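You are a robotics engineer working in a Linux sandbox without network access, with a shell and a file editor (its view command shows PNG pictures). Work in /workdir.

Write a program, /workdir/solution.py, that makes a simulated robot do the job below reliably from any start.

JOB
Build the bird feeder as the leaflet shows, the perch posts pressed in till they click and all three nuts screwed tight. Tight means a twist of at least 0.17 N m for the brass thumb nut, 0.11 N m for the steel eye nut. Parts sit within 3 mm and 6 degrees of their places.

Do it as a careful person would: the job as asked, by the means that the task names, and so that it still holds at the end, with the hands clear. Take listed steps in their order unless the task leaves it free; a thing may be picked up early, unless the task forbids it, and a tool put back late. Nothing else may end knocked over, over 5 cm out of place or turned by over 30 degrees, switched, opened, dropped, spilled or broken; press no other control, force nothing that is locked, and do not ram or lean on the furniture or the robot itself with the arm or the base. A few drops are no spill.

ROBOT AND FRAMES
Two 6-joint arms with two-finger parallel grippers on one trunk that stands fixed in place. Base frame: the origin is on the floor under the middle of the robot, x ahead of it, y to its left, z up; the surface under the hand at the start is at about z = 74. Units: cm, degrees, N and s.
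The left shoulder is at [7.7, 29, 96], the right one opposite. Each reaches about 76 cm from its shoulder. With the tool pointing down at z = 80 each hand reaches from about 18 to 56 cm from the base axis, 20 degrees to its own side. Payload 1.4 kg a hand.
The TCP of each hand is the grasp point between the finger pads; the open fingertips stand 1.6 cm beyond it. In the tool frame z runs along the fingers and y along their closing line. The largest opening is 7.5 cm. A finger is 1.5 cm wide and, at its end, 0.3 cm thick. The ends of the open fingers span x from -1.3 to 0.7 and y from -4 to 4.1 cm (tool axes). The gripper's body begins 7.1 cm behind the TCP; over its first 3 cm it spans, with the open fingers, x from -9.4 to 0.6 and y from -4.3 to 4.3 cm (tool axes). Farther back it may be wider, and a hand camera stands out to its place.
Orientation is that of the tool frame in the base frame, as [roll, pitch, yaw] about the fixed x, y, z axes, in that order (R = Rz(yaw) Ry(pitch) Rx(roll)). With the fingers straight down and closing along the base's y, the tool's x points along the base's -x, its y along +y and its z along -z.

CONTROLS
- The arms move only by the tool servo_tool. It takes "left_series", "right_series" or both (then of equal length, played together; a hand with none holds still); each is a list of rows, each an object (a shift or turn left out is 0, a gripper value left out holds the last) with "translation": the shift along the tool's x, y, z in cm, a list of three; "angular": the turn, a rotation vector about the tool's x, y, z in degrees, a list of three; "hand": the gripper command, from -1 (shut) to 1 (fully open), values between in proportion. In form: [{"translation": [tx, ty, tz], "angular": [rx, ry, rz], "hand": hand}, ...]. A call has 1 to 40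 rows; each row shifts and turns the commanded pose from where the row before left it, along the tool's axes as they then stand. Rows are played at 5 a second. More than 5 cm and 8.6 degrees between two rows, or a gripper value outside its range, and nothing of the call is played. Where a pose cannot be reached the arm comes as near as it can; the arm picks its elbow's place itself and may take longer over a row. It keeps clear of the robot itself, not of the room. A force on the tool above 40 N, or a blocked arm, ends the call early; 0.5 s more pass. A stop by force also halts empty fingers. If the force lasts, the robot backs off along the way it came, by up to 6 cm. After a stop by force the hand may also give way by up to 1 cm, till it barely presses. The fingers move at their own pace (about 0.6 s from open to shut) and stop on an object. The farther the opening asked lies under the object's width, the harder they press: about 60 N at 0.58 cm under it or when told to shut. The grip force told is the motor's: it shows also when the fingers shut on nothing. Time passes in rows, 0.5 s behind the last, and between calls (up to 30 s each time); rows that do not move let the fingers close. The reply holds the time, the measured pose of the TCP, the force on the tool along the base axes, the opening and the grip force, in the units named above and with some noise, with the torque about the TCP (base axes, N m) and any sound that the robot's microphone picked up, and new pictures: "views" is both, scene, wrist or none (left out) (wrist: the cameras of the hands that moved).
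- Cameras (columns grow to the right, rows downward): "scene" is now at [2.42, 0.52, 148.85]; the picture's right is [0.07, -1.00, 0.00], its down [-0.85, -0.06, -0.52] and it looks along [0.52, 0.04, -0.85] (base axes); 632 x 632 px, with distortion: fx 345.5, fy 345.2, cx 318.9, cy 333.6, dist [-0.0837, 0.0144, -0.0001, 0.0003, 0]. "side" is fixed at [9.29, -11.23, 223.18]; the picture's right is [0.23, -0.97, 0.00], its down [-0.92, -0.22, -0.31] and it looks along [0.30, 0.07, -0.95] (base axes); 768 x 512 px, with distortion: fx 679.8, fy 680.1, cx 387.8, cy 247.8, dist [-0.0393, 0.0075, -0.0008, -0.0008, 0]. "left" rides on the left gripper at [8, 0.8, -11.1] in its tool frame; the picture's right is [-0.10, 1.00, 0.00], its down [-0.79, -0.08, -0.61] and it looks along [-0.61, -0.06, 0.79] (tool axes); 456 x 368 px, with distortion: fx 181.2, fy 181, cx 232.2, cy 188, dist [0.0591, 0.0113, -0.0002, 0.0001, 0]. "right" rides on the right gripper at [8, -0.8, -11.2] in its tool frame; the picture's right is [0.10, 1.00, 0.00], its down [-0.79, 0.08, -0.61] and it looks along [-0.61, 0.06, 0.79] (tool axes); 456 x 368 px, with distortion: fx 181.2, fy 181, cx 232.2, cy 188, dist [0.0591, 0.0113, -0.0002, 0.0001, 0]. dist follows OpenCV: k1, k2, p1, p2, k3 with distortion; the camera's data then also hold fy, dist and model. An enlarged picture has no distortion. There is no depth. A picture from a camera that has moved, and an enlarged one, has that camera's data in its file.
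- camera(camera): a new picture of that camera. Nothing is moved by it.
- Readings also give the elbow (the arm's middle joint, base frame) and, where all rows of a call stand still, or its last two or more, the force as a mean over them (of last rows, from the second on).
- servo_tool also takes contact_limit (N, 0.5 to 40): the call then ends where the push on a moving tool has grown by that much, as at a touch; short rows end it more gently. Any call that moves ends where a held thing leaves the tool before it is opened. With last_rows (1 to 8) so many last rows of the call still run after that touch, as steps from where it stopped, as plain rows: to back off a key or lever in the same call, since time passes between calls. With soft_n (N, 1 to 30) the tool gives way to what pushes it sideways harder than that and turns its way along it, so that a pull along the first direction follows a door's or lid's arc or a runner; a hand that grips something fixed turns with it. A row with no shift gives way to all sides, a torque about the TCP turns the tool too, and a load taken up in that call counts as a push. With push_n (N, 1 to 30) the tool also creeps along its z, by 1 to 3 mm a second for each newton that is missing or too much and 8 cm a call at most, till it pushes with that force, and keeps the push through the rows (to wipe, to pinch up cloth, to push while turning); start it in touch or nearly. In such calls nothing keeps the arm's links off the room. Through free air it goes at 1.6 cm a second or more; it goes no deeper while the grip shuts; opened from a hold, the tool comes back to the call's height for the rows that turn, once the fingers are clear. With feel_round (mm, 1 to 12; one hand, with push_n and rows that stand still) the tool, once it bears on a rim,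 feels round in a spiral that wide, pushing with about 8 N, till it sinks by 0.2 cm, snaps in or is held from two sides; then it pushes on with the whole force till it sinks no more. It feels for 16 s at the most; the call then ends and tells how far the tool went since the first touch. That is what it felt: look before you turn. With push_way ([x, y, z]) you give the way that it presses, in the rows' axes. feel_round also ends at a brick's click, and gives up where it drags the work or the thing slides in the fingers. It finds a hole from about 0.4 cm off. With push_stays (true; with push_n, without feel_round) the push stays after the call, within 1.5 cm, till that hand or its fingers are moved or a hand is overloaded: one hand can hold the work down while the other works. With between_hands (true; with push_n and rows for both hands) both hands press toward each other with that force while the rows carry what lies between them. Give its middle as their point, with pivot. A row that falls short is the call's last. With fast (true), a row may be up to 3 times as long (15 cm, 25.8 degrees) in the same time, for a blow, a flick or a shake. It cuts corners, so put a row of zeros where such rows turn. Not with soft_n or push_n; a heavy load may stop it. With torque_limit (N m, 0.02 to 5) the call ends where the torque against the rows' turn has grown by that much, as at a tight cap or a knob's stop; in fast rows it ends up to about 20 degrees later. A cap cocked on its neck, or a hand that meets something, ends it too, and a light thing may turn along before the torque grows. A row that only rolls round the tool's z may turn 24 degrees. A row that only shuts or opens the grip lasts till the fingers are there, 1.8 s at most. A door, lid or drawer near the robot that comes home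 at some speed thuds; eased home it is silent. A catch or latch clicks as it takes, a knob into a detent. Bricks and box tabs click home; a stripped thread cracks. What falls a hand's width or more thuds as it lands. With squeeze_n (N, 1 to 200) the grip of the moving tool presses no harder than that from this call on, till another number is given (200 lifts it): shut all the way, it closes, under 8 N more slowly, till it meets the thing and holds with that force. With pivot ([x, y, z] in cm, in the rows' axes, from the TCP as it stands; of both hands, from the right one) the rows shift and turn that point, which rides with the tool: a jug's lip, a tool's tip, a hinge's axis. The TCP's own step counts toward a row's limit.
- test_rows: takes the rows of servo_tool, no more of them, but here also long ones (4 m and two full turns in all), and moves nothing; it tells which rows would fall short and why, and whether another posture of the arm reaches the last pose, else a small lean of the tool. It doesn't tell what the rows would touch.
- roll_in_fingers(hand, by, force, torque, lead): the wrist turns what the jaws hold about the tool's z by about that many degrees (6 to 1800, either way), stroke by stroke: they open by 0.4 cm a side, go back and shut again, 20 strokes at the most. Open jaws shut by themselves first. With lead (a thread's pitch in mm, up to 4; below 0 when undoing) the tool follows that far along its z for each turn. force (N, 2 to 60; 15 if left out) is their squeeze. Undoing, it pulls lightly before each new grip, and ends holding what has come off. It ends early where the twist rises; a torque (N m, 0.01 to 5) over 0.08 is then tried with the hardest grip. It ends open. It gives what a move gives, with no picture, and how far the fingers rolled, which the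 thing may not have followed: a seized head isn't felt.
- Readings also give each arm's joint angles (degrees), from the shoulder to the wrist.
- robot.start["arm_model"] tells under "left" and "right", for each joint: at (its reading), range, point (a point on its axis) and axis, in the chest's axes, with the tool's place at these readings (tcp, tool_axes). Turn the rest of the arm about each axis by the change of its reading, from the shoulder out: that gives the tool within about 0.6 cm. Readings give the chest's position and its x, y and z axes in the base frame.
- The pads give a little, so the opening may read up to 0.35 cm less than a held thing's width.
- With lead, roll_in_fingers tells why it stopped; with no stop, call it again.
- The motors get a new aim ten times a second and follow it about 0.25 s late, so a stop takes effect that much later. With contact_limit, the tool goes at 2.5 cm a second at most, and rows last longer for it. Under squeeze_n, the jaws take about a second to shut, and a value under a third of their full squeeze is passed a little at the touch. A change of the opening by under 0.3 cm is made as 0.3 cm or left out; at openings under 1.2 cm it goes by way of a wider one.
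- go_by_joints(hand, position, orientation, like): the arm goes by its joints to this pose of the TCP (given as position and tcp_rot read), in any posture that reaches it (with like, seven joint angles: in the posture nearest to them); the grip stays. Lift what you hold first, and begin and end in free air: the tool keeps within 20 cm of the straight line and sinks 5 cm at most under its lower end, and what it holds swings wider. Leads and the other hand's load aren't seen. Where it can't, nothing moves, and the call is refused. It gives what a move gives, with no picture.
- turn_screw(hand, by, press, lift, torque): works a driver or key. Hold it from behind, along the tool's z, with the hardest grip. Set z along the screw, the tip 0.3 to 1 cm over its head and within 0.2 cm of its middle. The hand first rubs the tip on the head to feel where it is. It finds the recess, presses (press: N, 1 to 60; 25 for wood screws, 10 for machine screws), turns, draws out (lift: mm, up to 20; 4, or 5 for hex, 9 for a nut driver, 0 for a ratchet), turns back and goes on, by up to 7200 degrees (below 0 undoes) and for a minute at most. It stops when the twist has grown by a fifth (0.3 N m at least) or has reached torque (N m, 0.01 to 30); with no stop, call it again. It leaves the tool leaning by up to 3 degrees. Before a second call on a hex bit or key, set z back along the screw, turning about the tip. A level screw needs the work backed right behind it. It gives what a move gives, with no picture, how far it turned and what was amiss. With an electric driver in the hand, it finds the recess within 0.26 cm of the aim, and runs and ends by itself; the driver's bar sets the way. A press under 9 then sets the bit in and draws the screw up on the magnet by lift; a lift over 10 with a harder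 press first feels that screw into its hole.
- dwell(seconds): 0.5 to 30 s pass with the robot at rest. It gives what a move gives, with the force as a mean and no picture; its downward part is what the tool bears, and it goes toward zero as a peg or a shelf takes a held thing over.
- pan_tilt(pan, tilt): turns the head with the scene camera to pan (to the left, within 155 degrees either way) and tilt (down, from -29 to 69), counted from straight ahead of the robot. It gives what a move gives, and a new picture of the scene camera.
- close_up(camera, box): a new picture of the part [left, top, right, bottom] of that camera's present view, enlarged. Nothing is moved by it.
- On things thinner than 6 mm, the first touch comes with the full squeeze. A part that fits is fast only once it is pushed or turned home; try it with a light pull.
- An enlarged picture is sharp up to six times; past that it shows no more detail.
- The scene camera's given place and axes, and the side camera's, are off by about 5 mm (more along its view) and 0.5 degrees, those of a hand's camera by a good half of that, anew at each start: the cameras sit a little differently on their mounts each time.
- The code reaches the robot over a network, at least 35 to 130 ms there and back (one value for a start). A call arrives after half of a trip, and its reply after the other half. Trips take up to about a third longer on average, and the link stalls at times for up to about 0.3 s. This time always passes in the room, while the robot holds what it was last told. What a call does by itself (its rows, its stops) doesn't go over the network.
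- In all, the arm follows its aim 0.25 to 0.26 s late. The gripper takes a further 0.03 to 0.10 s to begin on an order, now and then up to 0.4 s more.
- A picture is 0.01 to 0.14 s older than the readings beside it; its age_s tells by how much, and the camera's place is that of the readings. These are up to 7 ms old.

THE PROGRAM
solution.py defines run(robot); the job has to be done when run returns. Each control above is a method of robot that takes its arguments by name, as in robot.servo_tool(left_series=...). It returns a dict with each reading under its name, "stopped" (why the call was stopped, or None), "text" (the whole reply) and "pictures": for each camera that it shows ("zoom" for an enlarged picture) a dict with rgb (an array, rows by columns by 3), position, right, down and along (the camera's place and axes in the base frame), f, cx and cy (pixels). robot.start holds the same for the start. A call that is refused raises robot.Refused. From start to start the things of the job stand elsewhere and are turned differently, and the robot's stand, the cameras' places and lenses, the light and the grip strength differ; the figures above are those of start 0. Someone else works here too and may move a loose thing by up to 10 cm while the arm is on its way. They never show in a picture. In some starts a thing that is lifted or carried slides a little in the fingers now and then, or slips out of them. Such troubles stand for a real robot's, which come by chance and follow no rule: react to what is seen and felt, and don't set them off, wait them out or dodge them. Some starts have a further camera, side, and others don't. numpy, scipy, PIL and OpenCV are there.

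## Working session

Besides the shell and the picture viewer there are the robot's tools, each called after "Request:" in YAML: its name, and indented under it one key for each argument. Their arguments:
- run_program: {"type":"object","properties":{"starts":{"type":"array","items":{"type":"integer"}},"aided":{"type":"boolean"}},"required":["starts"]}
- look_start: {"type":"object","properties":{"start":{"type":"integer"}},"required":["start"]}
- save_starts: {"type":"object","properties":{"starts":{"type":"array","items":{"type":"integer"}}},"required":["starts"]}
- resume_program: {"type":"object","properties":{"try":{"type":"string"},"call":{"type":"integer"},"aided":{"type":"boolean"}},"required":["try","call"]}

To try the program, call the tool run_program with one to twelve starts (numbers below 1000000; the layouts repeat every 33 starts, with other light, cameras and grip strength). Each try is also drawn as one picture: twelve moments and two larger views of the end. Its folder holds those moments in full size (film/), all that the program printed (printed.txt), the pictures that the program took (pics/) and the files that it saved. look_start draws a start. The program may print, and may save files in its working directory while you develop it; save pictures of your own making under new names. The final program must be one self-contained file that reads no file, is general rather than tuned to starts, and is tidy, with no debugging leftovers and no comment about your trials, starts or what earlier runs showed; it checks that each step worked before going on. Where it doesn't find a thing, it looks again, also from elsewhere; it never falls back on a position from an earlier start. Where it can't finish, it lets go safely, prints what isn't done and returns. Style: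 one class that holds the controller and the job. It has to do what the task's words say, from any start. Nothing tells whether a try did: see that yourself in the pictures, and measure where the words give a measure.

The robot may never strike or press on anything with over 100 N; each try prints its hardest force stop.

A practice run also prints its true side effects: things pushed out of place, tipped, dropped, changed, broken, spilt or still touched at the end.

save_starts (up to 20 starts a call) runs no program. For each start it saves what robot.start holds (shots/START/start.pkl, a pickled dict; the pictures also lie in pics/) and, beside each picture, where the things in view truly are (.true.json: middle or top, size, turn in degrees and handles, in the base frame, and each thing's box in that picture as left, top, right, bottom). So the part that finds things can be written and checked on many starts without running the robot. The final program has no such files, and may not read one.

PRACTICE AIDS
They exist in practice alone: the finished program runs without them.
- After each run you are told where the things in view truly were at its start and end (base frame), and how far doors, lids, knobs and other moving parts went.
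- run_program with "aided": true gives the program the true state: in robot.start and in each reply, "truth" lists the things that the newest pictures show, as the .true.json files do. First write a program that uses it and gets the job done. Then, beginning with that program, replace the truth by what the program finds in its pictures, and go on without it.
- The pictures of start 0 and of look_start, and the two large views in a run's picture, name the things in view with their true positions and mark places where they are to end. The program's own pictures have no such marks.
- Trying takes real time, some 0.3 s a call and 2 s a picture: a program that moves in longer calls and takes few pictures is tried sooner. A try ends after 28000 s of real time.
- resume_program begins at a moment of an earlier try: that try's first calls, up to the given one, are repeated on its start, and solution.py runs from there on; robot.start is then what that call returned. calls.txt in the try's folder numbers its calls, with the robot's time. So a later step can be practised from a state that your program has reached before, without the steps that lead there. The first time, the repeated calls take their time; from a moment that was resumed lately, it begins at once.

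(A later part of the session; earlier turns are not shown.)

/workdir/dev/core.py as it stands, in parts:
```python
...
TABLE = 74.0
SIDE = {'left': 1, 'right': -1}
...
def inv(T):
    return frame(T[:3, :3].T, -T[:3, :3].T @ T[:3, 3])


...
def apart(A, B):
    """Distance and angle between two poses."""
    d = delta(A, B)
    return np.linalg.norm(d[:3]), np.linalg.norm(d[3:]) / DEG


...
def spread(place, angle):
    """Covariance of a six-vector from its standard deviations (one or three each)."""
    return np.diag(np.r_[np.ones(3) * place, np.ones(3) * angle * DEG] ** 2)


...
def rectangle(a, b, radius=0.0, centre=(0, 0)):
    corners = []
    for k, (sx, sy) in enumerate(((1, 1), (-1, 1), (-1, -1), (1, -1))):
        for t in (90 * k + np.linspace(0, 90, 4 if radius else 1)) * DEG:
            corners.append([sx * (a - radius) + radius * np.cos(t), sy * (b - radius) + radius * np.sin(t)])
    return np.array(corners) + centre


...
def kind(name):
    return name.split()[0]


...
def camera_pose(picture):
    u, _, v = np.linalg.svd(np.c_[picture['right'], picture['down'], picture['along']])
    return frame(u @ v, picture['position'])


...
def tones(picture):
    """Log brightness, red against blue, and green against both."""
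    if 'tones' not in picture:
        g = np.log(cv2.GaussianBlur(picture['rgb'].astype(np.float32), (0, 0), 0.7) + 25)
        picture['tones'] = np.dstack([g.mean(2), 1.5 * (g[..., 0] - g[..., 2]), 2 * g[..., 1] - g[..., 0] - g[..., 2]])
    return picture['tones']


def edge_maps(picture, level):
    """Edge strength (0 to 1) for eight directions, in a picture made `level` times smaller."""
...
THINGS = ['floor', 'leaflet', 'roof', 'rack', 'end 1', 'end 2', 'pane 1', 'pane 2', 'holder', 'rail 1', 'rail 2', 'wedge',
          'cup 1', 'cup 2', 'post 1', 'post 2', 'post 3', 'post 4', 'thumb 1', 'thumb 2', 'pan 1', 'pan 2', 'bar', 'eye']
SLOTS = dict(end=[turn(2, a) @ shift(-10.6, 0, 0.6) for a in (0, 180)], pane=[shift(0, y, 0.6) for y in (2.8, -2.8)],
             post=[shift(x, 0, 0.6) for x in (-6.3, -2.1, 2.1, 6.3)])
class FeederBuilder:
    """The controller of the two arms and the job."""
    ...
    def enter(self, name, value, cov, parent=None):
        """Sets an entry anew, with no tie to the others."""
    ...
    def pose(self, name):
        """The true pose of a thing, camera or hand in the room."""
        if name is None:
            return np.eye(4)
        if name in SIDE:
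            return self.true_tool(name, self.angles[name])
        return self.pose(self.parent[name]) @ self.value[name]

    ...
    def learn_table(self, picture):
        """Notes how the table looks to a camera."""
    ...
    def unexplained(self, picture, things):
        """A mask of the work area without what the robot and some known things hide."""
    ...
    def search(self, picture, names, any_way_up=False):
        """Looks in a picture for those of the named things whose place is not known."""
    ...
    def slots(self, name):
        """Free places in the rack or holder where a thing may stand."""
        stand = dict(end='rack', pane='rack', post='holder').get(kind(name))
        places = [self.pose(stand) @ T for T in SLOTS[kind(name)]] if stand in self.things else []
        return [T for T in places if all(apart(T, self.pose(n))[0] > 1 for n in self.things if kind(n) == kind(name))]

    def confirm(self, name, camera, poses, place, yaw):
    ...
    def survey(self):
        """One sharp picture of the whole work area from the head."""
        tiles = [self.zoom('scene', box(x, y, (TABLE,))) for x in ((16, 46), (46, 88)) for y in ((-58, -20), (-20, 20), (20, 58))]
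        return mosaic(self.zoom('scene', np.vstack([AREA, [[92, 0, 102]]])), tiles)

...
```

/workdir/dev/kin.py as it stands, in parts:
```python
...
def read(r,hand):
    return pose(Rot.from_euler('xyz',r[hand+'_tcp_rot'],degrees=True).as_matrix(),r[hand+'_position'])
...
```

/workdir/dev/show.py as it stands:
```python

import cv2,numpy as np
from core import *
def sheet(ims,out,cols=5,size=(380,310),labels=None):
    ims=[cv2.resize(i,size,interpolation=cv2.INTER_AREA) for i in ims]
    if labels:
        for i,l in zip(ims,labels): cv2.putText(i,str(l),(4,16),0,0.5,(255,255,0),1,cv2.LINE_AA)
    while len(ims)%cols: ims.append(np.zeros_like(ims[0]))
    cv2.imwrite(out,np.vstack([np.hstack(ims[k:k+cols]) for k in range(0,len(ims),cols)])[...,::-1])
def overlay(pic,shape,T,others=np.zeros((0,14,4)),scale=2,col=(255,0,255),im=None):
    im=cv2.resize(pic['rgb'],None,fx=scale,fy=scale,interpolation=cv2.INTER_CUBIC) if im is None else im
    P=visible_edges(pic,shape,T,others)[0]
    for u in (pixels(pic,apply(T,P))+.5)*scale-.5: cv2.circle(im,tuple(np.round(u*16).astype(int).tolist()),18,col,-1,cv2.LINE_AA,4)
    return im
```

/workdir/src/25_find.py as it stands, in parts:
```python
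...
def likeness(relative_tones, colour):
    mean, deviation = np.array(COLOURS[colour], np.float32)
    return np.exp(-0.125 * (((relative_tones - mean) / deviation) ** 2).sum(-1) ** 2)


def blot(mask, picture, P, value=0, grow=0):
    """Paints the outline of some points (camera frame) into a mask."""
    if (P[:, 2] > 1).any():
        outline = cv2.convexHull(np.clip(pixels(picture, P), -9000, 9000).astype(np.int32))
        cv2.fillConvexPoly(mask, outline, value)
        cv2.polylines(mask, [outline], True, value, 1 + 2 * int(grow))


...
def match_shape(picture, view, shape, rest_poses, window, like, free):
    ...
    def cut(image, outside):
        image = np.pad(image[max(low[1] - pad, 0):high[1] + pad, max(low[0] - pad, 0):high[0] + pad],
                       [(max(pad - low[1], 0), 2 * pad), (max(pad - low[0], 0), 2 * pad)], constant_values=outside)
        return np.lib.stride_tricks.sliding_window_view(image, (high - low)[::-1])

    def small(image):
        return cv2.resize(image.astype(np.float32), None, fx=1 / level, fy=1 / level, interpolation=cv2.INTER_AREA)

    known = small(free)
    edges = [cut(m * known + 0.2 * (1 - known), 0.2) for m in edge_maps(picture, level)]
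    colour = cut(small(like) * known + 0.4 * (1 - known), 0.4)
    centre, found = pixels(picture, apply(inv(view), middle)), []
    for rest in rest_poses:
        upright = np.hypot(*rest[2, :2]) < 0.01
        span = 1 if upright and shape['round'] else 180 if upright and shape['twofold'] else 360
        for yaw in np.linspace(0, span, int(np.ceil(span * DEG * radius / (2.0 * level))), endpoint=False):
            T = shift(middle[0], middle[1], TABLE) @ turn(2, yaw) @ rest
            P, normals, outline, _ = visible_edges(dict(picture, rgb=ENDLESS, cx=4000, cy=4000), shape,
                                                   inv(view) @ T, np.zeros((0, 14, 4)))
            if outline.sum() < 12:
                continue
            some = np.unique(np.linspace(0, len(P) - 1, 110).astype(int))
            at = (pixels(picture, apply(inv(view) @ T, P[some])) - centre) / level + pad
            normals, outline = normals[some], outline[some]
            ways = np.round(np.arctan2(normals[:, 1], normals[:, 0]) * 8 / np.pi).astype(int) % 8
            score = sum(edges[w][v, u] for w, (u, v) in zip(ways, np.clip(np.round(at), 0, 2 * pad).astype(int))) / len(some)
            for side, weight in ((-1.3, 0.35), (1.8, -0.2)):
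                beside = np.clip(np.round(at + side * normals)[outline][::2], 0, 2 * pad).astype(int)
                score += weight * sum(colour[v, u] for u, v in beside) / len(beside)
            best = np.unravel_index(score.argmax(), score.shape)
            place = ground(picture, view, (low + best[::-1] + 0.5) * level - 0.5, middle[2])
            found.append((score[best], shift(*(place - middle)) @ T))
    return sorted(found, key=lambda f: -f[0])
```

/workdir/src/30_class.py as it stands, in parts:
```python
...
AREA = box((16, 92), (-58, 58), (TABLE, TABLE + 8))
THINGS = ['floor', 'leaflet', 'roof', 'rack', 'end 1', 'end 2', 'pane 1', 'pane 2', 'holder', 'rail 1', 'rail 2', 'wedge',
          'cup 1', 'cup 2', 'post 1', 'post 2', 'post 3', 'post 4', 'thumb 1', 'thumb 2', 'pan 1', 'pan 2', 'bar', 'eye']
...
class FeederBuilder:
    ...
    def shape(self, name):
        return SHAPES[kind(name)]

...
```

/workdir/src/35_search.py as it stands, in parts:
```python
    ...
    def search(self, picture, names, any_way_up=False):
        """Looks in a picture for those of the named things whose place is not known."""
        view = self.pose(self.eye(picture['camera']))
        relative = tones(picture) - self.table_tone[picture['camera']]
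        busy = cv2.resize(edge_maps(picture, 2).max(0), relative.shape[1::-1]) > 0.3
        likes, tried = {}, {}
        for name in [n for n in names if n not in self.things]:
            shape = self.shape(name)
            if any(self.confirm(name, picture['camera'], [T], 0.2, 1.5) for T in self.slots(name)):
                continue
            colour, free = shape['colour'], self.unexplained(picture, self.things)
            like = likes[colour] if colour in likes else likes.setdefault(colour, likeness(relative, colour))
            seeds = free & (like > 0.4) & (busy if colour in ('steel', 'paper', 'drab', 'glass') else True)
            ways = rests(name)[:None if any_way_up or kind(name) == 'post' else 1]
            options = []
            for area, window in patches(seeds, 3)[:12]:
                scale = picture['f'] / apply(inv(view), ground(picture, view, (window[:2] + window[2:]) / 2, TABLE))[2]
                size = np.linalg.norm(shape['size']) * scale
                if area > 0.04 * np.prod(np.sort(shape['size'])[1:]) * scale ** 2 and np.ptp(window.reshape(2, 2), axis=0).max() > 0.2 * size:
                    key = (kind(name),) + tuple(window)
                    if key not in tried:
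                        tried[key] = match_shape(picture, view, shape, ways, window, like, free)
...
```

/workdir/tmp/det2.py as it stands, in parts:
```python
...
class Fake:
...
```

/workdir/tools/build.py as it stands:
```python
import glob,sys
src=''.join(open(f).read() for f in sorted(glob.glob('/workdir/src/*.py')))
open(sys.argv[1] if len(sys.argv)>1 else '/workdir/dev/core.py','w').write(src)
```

View /workdir/tmp/a.png

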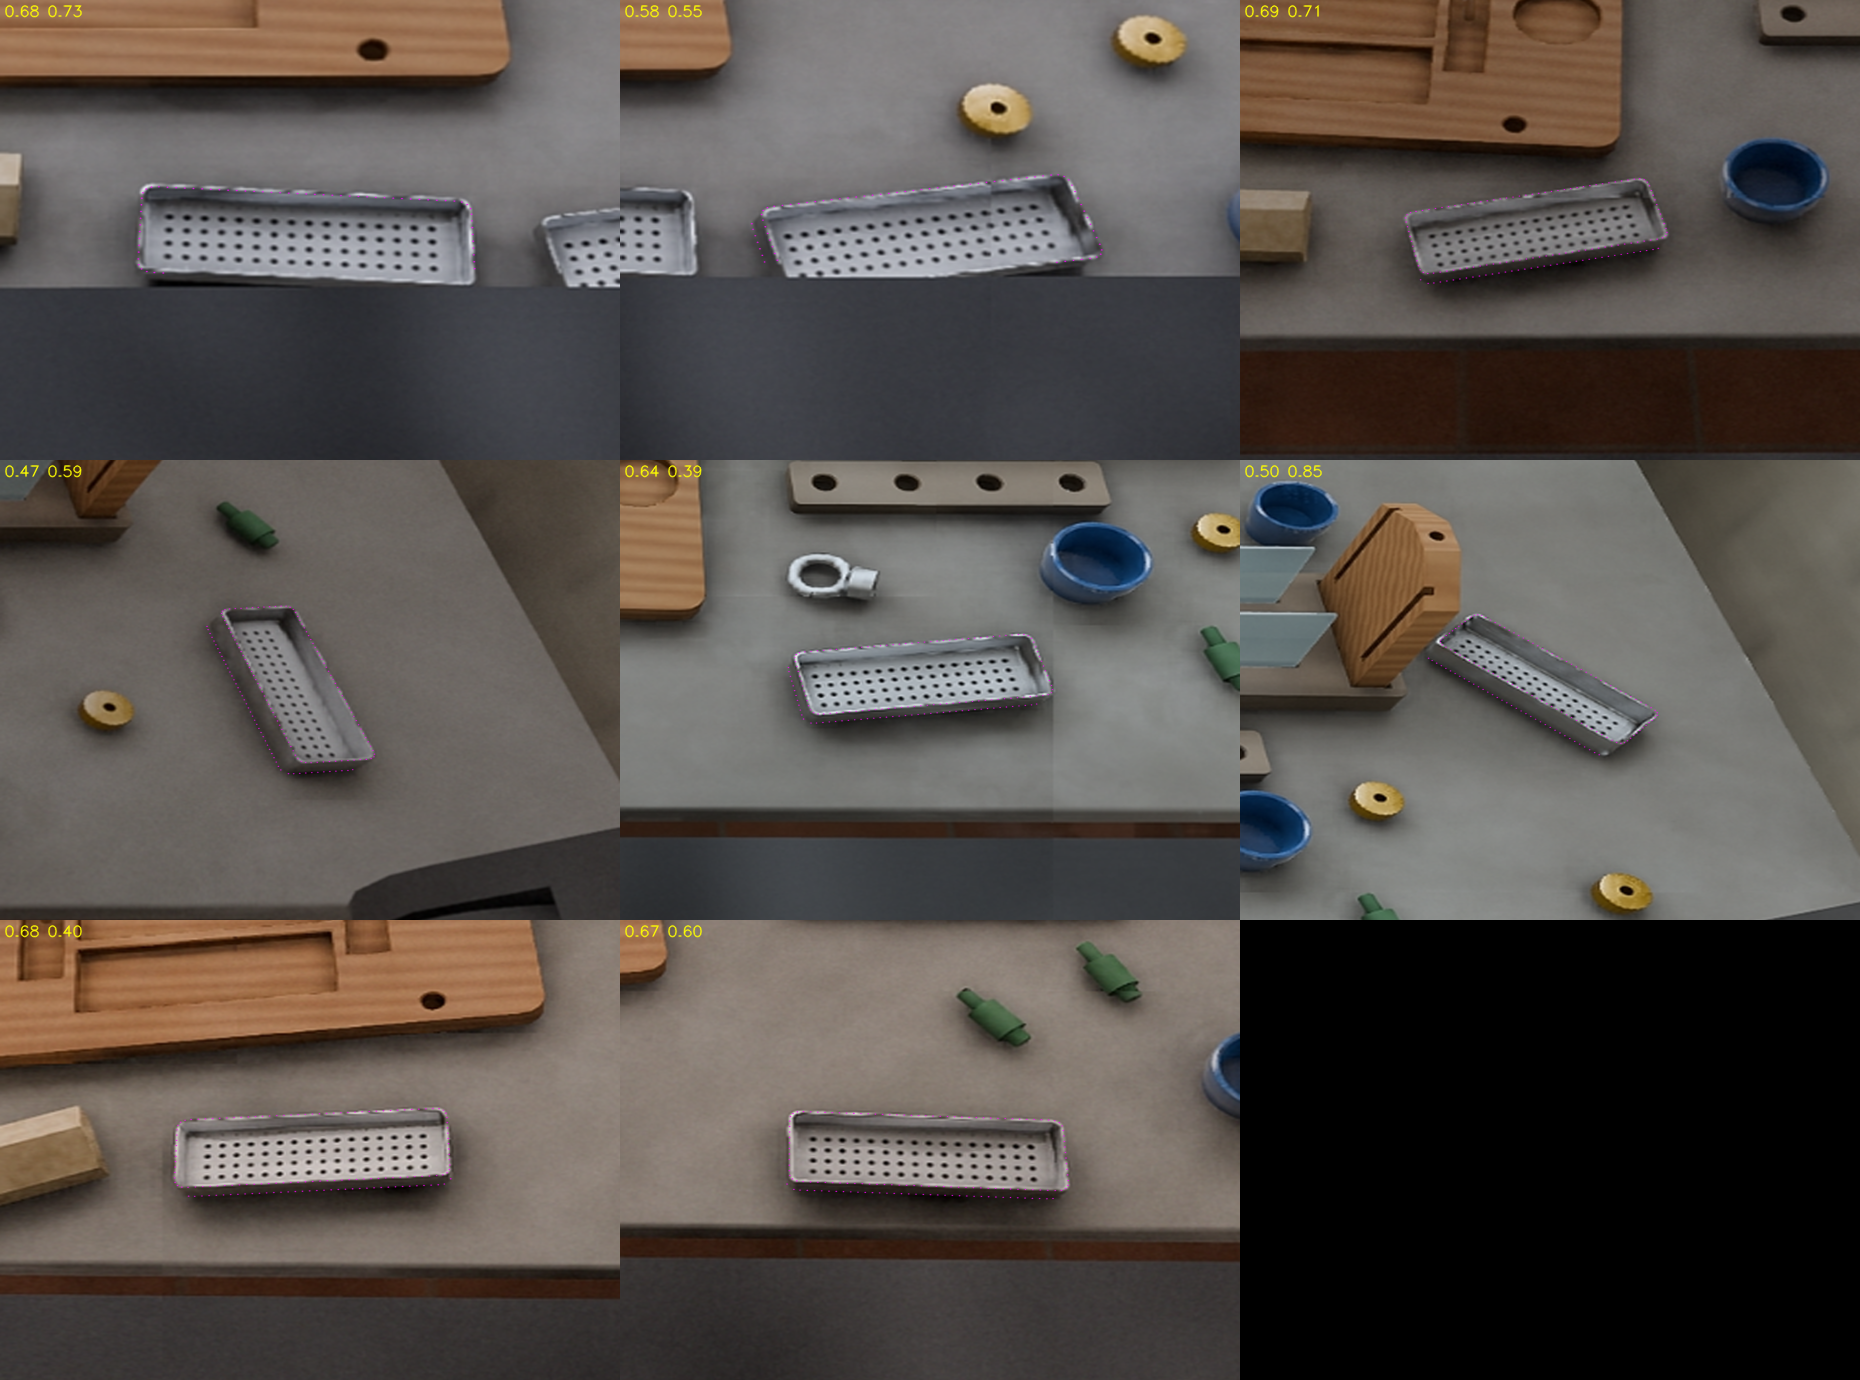

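```bash
cd /workdir && python3 - <<'E'
s=open('src/35_search.py').read()
s=s.replace("""        stand = dict(end='rack', pane='rack', post='holder').get(kind(name))
        places = [self.pose(stand) @ T for T in SLOTS[kind(name)]] if stand in self.things else []
        return [T for T in places if all(apart(T, self.pose(n))[0] > 1 for n in self.things if kind(n) == kind(name))]
""","""        if name == 'rack':
            return [self.pose(n) @ inv(SLOTS['end'][0]) for n in self.things if kind(n) == 'end']
        stand = dict(end='rack', pane='rack', post='holder').get(kind(name))
        places = [self.pose(stand) @ T for T in SLOTS[kind(name)]] if stand in self.things else []
        return [T for T in places if all(apart(T, self.pose(n))[0] > 1 for n in self.things if kind(n) == kind(name))]
""")
open('src/35_search.py','w').write(s)
E
python3 tools/build.py; cat > tmp/det3.py <<'E'
import sys; sys.argv=[sys.argv[0],'q']; exec(open('/workdir/tmp/det2.py').read().split('ims=[]')[0])
import core
ims=[];lab=[]
for st in (3,):
    R=Fake(st); b=FeederBuilder(R)
    b.lens['scene']=R.p; b.enter('scene',camera_pose(R.p),spread((.5,.5,.9),.5))
    for h in SIDE: b.angles[h]=np.array([-95.,-25,115,80,90,0])
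    M=b.survey(); b.learn_table(M); b.search(M,THINGS[:-4])
    free=b.unexplained(M,b.things); im=(M['rgb']*(0.5+0.5*free[...,None])).astype(np.uint8)
    om=core.match_shape
    def ms(picture,view,shape,ways,window,like,free):
        r=om(picture,view,shape,ways,window,like,free); w=[int(v) for v in window]; cv2.rectangle(im,w[:2],w[2:],(255,255,0))
        overlay(M,shape,inv(view)@r[0][1],scale=1,im=im); print(w,r[0][0]); return r
    core.match_shape=ms
    b.search(M,['pan 1'])
    cv2.imwrite('/workdir/tmp/a.png',im[...,::-1])
E
rm -f tmp/a.png; python3 tmp/det3.py
```

```text
[996, 945, 1180, 1006] 0.6066918
[1190, 944, 1379, 1006] 0.43016
[432, 914, 641, 982] 0.62887096
[458, 664, 778, 826] 0.48630056
[829, 669, 1194, 912] 0.53015625
[416, 840, 667, 878] 0.50808585
[711, 519, 1176, 536] 0.33980578
[1114, 594, 1183, 646] 0.39610326
[1226, 795, 1442, 822] 0.47460604
[182, 412, 341, 760] 0.42659625
[1410, 715, 1528, 743] 0.42256513
[1369, 845, 1424, 895] 0.34137496
```

View /workdir/tmp/a.png

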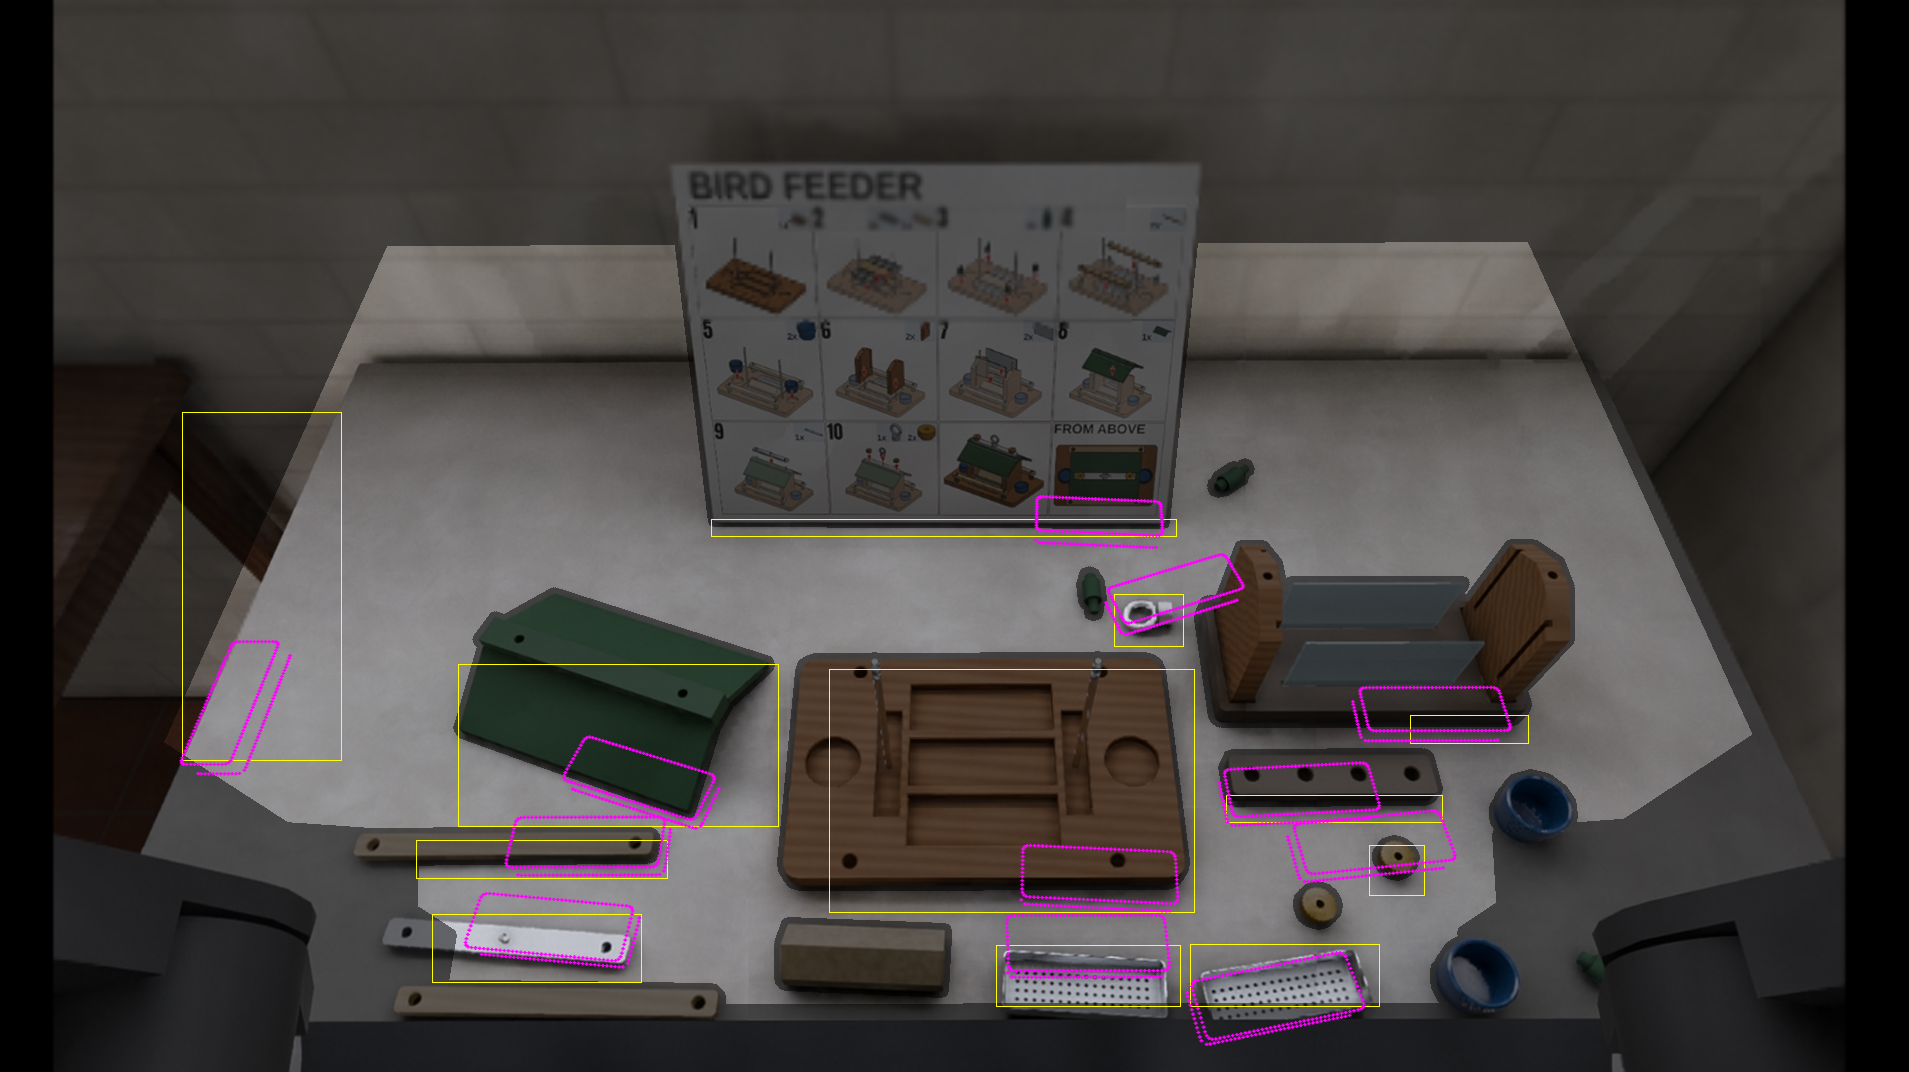

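```bash
cd /workdir && python3 - <<'E'
s=open('src/25_find.py').read()
s=s.replace("""            for side, weight in ((-1.3, 0.35), (1.8, -0.2)):
                beside = np.clip(np.round(at + side * normals)[outline][::2], 0, 2 * pad).astype(int)
                score += weight * sum(colour[v, u] for u, v in beside) / len(beside)
""","""            inside = (at - 1.3 * normals - pad) * np.resize([1, 1, 0.5], len(at))[:, None] + pad
            for points, weight in ((inside, 0.4), (at + 2.5 * normals, -0.2)):
                points = np.clip(np.round(points[outline][::2]), 0, 2 * pad).astype(int)
                score += weight * sum(colour[v, u] for u, v in points) / len(points)
""")
s=s.replace("cut(m * known + 0.2 * (1 - known), 0.2)","cut(m * known + 0.25 * (1 - known), 0.25)")
s=s.replace('''def blot(''','''def standing_out(picture, scale):
    """Where a picture (`scale` pixels to the cm) has sharp edges or is brighter than its surroundings."""
    bright = tones(picture)[..., 0]
    coarse = cv2.resize(bright, None, fx=2 / scale, fy=2 / scale, interpolation=cv2.INTER_AREA)
    round_about = cv2.medianBlur(np.uint8(80 * (coarse - 3)), 21) / np.float32(80) + 3
    sharp = np.abs(bright - cv2.GaussianBlur(bright, (0, 0), 0.15 * scale)) > 0.07
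    found = cv2.medianBlur(np.uint8(sharp | (bright > cv2.resize(round_about, bright.shape[::-1]) + 0.17)), 3)
    return cv2.morphologyEx(found, cv2.MORPH_CLOSE, np.ones((int(0.7 * scale) | 1,) * 2, np.uint8))


def blot(''')
open('src/25_find.py','w').write(s)
s=open('src/35_search.py').read()
s=s.replace("""        busy = cv2.resize(edge_maps(picture, 2).max(0), relative.shape[1::-1]) > 0.3
""","""        striking = standing_out(picture, picture['f'] / (1.2 * (view[2, 3] - TABLE)))
""")
s=s.replace("""            like = likes[colour] if colour in likes else likes.setdefault(colour, likeness(relative, colour))
            seeds = free & (like > 0.4) & (busy if colour in ('steel', 'paper', 'drab', 'glass') else True)
""","""            if colour not in likes:
                likes[colour] = likeness(relative, colour) * (striking if colour in ('steel', 'paper') else 1)
            like = likes[colour]
            seeds = free & (like > 0.4)
""")
s=s.replace("THINGS","THINGS")
open('src/35_search.py','w').write(s)
s=open('src/30_class.py').read()
s=s.replace("'roof', 'rack', 'end 1', 'end 2', 'pane 1',","'roof', 'end 1', 'rack', 'end 2', 'pane 1',")
open('src/30_class.py','w').write(s)
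E
python3 tools/build.py; rm -f tmp/a.png; python3 tmp/det2.py q 0 1 2 3 4 5 6 7 8 9
```

```text
0 time 6.0 zooms 43 missing ['leaflet']
   []
1 time 7.0 zooms 51 missing ['rack', 'pane 2', 'wedge', 'cup 2', 'post 4', 'thumb 2']
   ['wedge 99.0', 'cup 9.6', 'end 1.0', 'pane 5.1', 'post 27.7']
2 time 8.2 zooms 57 missing ['rack', 'pane 2', 'pan 2', 'bar']
   ['pan 20.4', 'pane 38.1', 'pane 42.0', 'bar 99.0']
3 time 4.7 zooms 47 missing ['post 3', 'post 4']
   ['post 1.1']
4 time 5.0 zooms 47 missing []
   ['end 1.0']
5 time 6.2 zooms 48 missing []
   ['pane 1.0', 'post 1.1']
6 time 9.1 zooms 59 missing ['leaflet', 'pane 2']
   ['pane 5.2']
7 time 5.2 zooms 45 missing ['cup 2', 'post 3', 'post 4']
   ['floor 1.1', 'wedge 1.0', 'pan 1.0', 'cup 7.3', 'end 1.2', 'pane 1.2', 'pan 1.2', 'cup 1.2', 'end 1.3', 'pane 1.2', 'roof 1.1', 'post 1.2', 'post 10.6']
8 time 5.5 zooms 48 missing []
   []
9 time 8.6 zooms 53 missing ['leaflet', 'pan 2']
   ['pan 13.4']
```

```bash
cd /workdir && python3 tmp/det2.py v 1 2 6 9 | grep -v "confirm post . \[0.[0-3]" | awk '/rack|pane|leaflet|pan 2|bar|end|time/' | cut -c1-110
```

```text
try leaflet 0.66 25
confirm leaflet [0.33 0.92 0.92 0.48] colour 0.99 seen 0.34
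try end 1 0.9 2
confirm end 1 [0.72 0.62] colour 0.69 seen 0.84
confirm rack [0.55] colour 0.11 seen 0.67
try rack 0.68 12
confirm rack [0.55 0.49 0.   0.  ] colour 0.12 seen 0.67
try rack 0.64 9
confirm rack [0.6 0.  0.  0. ] colour 0.00 seen 0.67
try rack 0.44 13
confirm rack [0.11 0.14 0.13 0.2 ] colour 0.17 seen 0.49
try end 2 0.9 2
confirm end 2 [0.68 0.49] colour 0.66 seen 0.59
try pane 1 0.79 1
confirm pane 1 [0.48] colour 0.59 seen 0.75
try pane 2 0.67 2
confirm pane 2 [0.42 0.42] colour 0.45 seen 0.75
try pane 2 0.64 1
confirm pane 2 [0.43] colour 0.62 seen 0.63
try pane 2 0.55 5
confirm pane 2 [0.37 0.37 0.39 0.23] colour 0.34 seen 0.66
try pan 2 0.86 2
confirm pan 2 [0.66 0.66] colour 0.83 seen 0.74
try bar 1.08 1
confirm bar [0.61] colour 0.99 seen 0.78
1 time 7.6 zooms 51 missing ['rack', 'pane 2', 'wedge', 'cup 2', 'post 4', 'thumb 2']
   ['wedge 99.0', 'cup 9.6', 'end 1.0', 'pane 5.1', 'post 27.7']
try leaflet 0.62 37
confirm leaflet [0.72 0.23 0.72 0.27] colour 1.00 seen 1.00
try end 1 0.96 2
confirm end 1 [0.69 0.57] colour 0.65 seen 0.45
confirm rack [0.55] colour 0.11 seen 0.66
try rack 0.72 3
confirm rack [0.54 0.54 0.46] colour 0.11 seen 0.66
try rack 0.65 2
confirm rack [0.31 0.3 ] colour 0.27 seen 0.68
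try rack 0.58 5
confirm rack [0.27 0.27 0.14 0.27] colour 0.50 seen 0.60
try end 2 0.93 2
confirm end 2 [0.75 0.53] colour 0.70 seen 0.84
try pane 1 0.83 1
confirm pane 1 [0.4] colour 0.64 seen 0.75
try pane 1 0.71 1
confirm pane 1 [0.45] colour 0.35 seen 0.66
try pane 2 0.59 4
confirm pane 2 [0.39 0.34 0.3  0.  ] colour 0.41 seen 0.66
try pane 2 0.53 4
confirm pane 2 [0.2  0.23 0.15 0.27] colour 0.25 seen 0.68
try pane 2 0.52 5
confirm pane 2 [0.3  0.17 0.34 0.16] colour 0.00 seen 0.59
try pan 2 0.66 7
confirm pan 2 [0.25 0.28 0.   0.28] colour 0.41 seen 0.74
try pan 2 0.57 3
confirm pan 2 [0.27 0.28 0.22] colour 0.57 seen 0.72
try pan 2 0.52 5
confirm pan 2 [0.37 0.44 0.18 0.17] colour 0.46 seen 0.61
try bar 0.87 3
confirm bar [0.21 0.44 0.19] colour 0.12 seen 0.36
try bar 0.62 5
confirm bar [0.4  0.45 0.46 0.45] colour 0.12 seen 0.25
try bar 0.58 3
confirm bar [0.42 0.42 0.25] colour 0.17 seen 0.34
2 time 8.5 zooms 57 missing ['rack', 'pane 2', 'pan 2', 'bar']
   ['pan 20.4', 'pane 38.1', 'pane 42.0', 'bar 99.0']
try leaflet 0.61 36
confirm leaflet [0.33 0.33 0.33 0.22] colour 0.75 seen 0.29
try leaflet 0.6 18
confirm leaflet [0.45 0.44 0.28 0.53] colour 0.00 seen 0.95
try leaflet 0.55 31
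confirm leaflet [0.18 0.22 0.25 0.22] colour 0.28 seen 0.20
try end 1 0.95 2
confirm end 1 [0.7 0.5] colour 0.75 seen 0.59
confirm rack [0.52] colour 0.14 seen 0.72
try rack 0.63 9
confirm rack [0.26 0.31 0.31 0.17] colour 0.23 seen 0.74
try rack 0.47 15
confirm rack [0.47 0.84 0.85 0.85] colour 0.40 seen 0.12
confirm end 2 [0.] colour 0.00 seen 0.00
confirm end 2 [0.36] colour 0.03 seen 0.26
try end 2 0.89 3
confirm end 2 [0.73 0.49 0.48] colour 0.62 seen 0.84
confirm pane 1 [0.] colour 0.00 seen 0.00
confirm pane 1 [0.56] colour 0.00 seen 0.18
try pane 1 0.63 3
confirm pane 1 [0.35 0.53 0.53] colour 0.62 seen 0.75
confirm pane 2 [0.] colour 0.00 seen 0.00
confirm pane 2 [0.56] colour 0.00 seen 0.18
try pane 2 0.65 1
confirm pane 2 [0.43] colour 0.88 seen 0.60
try pane 2 0.6 7
confirm pane 2 [0.38 0.43 0.41 0.2 ] colour 0.39 seen 0.66
try pane 2 0.54 7
confirm pane 2 [0.25 0.26 0.25 0.25] colour 0.13 seen 0.75
try pan 2 0.78 2
confirm pan 2 [0.6 0.6] colour 0.61 seen 0.74
try bar 1.03 1
confirm bar [0.73] colour 0.99 seen 0.78
6 time 8.4 zooms 59 missing ['leaflet', 'pane 2']
   ['pane 5.2']
try leaflet 0.59 45
confirm leaflet [0.38 0.23 0.29 0.37] colour 0.47 seen 0.29
try leaflet 0.57 18
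confirm leaflet [0.22 0.2  0.24 0.22] colour 0.25 seen 0.80
try leaflet 0.51 35
confirm leaflet [0.44 0.4  0.35 0.28] colour 0.83 seen 0.50
try end 1 0.97 2
confirm end 1 [0.49 0.7 ] colour 0.74 seen 0.59
confirm rack [0.49] colour 0.21 seen 0.72
confirm end 2 [0.8] colour 0.79 seen 0.72
confirm pane 1 [0.57] colour 1.00 seen 0.55
confirm pane 2 [0.69] colour 0.99 seen 0.55
try pan 2 0.78 7
confirm pan 2 [0.42 0.41 0.41 0.37] colour 0.86 seen 0.68
try pan 2 0.71 4
confirm pan 2 [0.28 0.33 0.23 0.24] colour 0.56 seen 0.50
try pan 2 0.55 6
confirm pan 2 [0.19 0.31 0.18 0.14] colour 0.16 seen 0.54
try bar 0.81 3
confirm bar [0.19 0.19 0.21] colour 0.82 seen 0.71
try bar 0.73 1
confirm bar [0.68] colour 1.00 seen 0.67
9 time 7.5 zooms 53 missing ['leaflet', 'pan 2']
```

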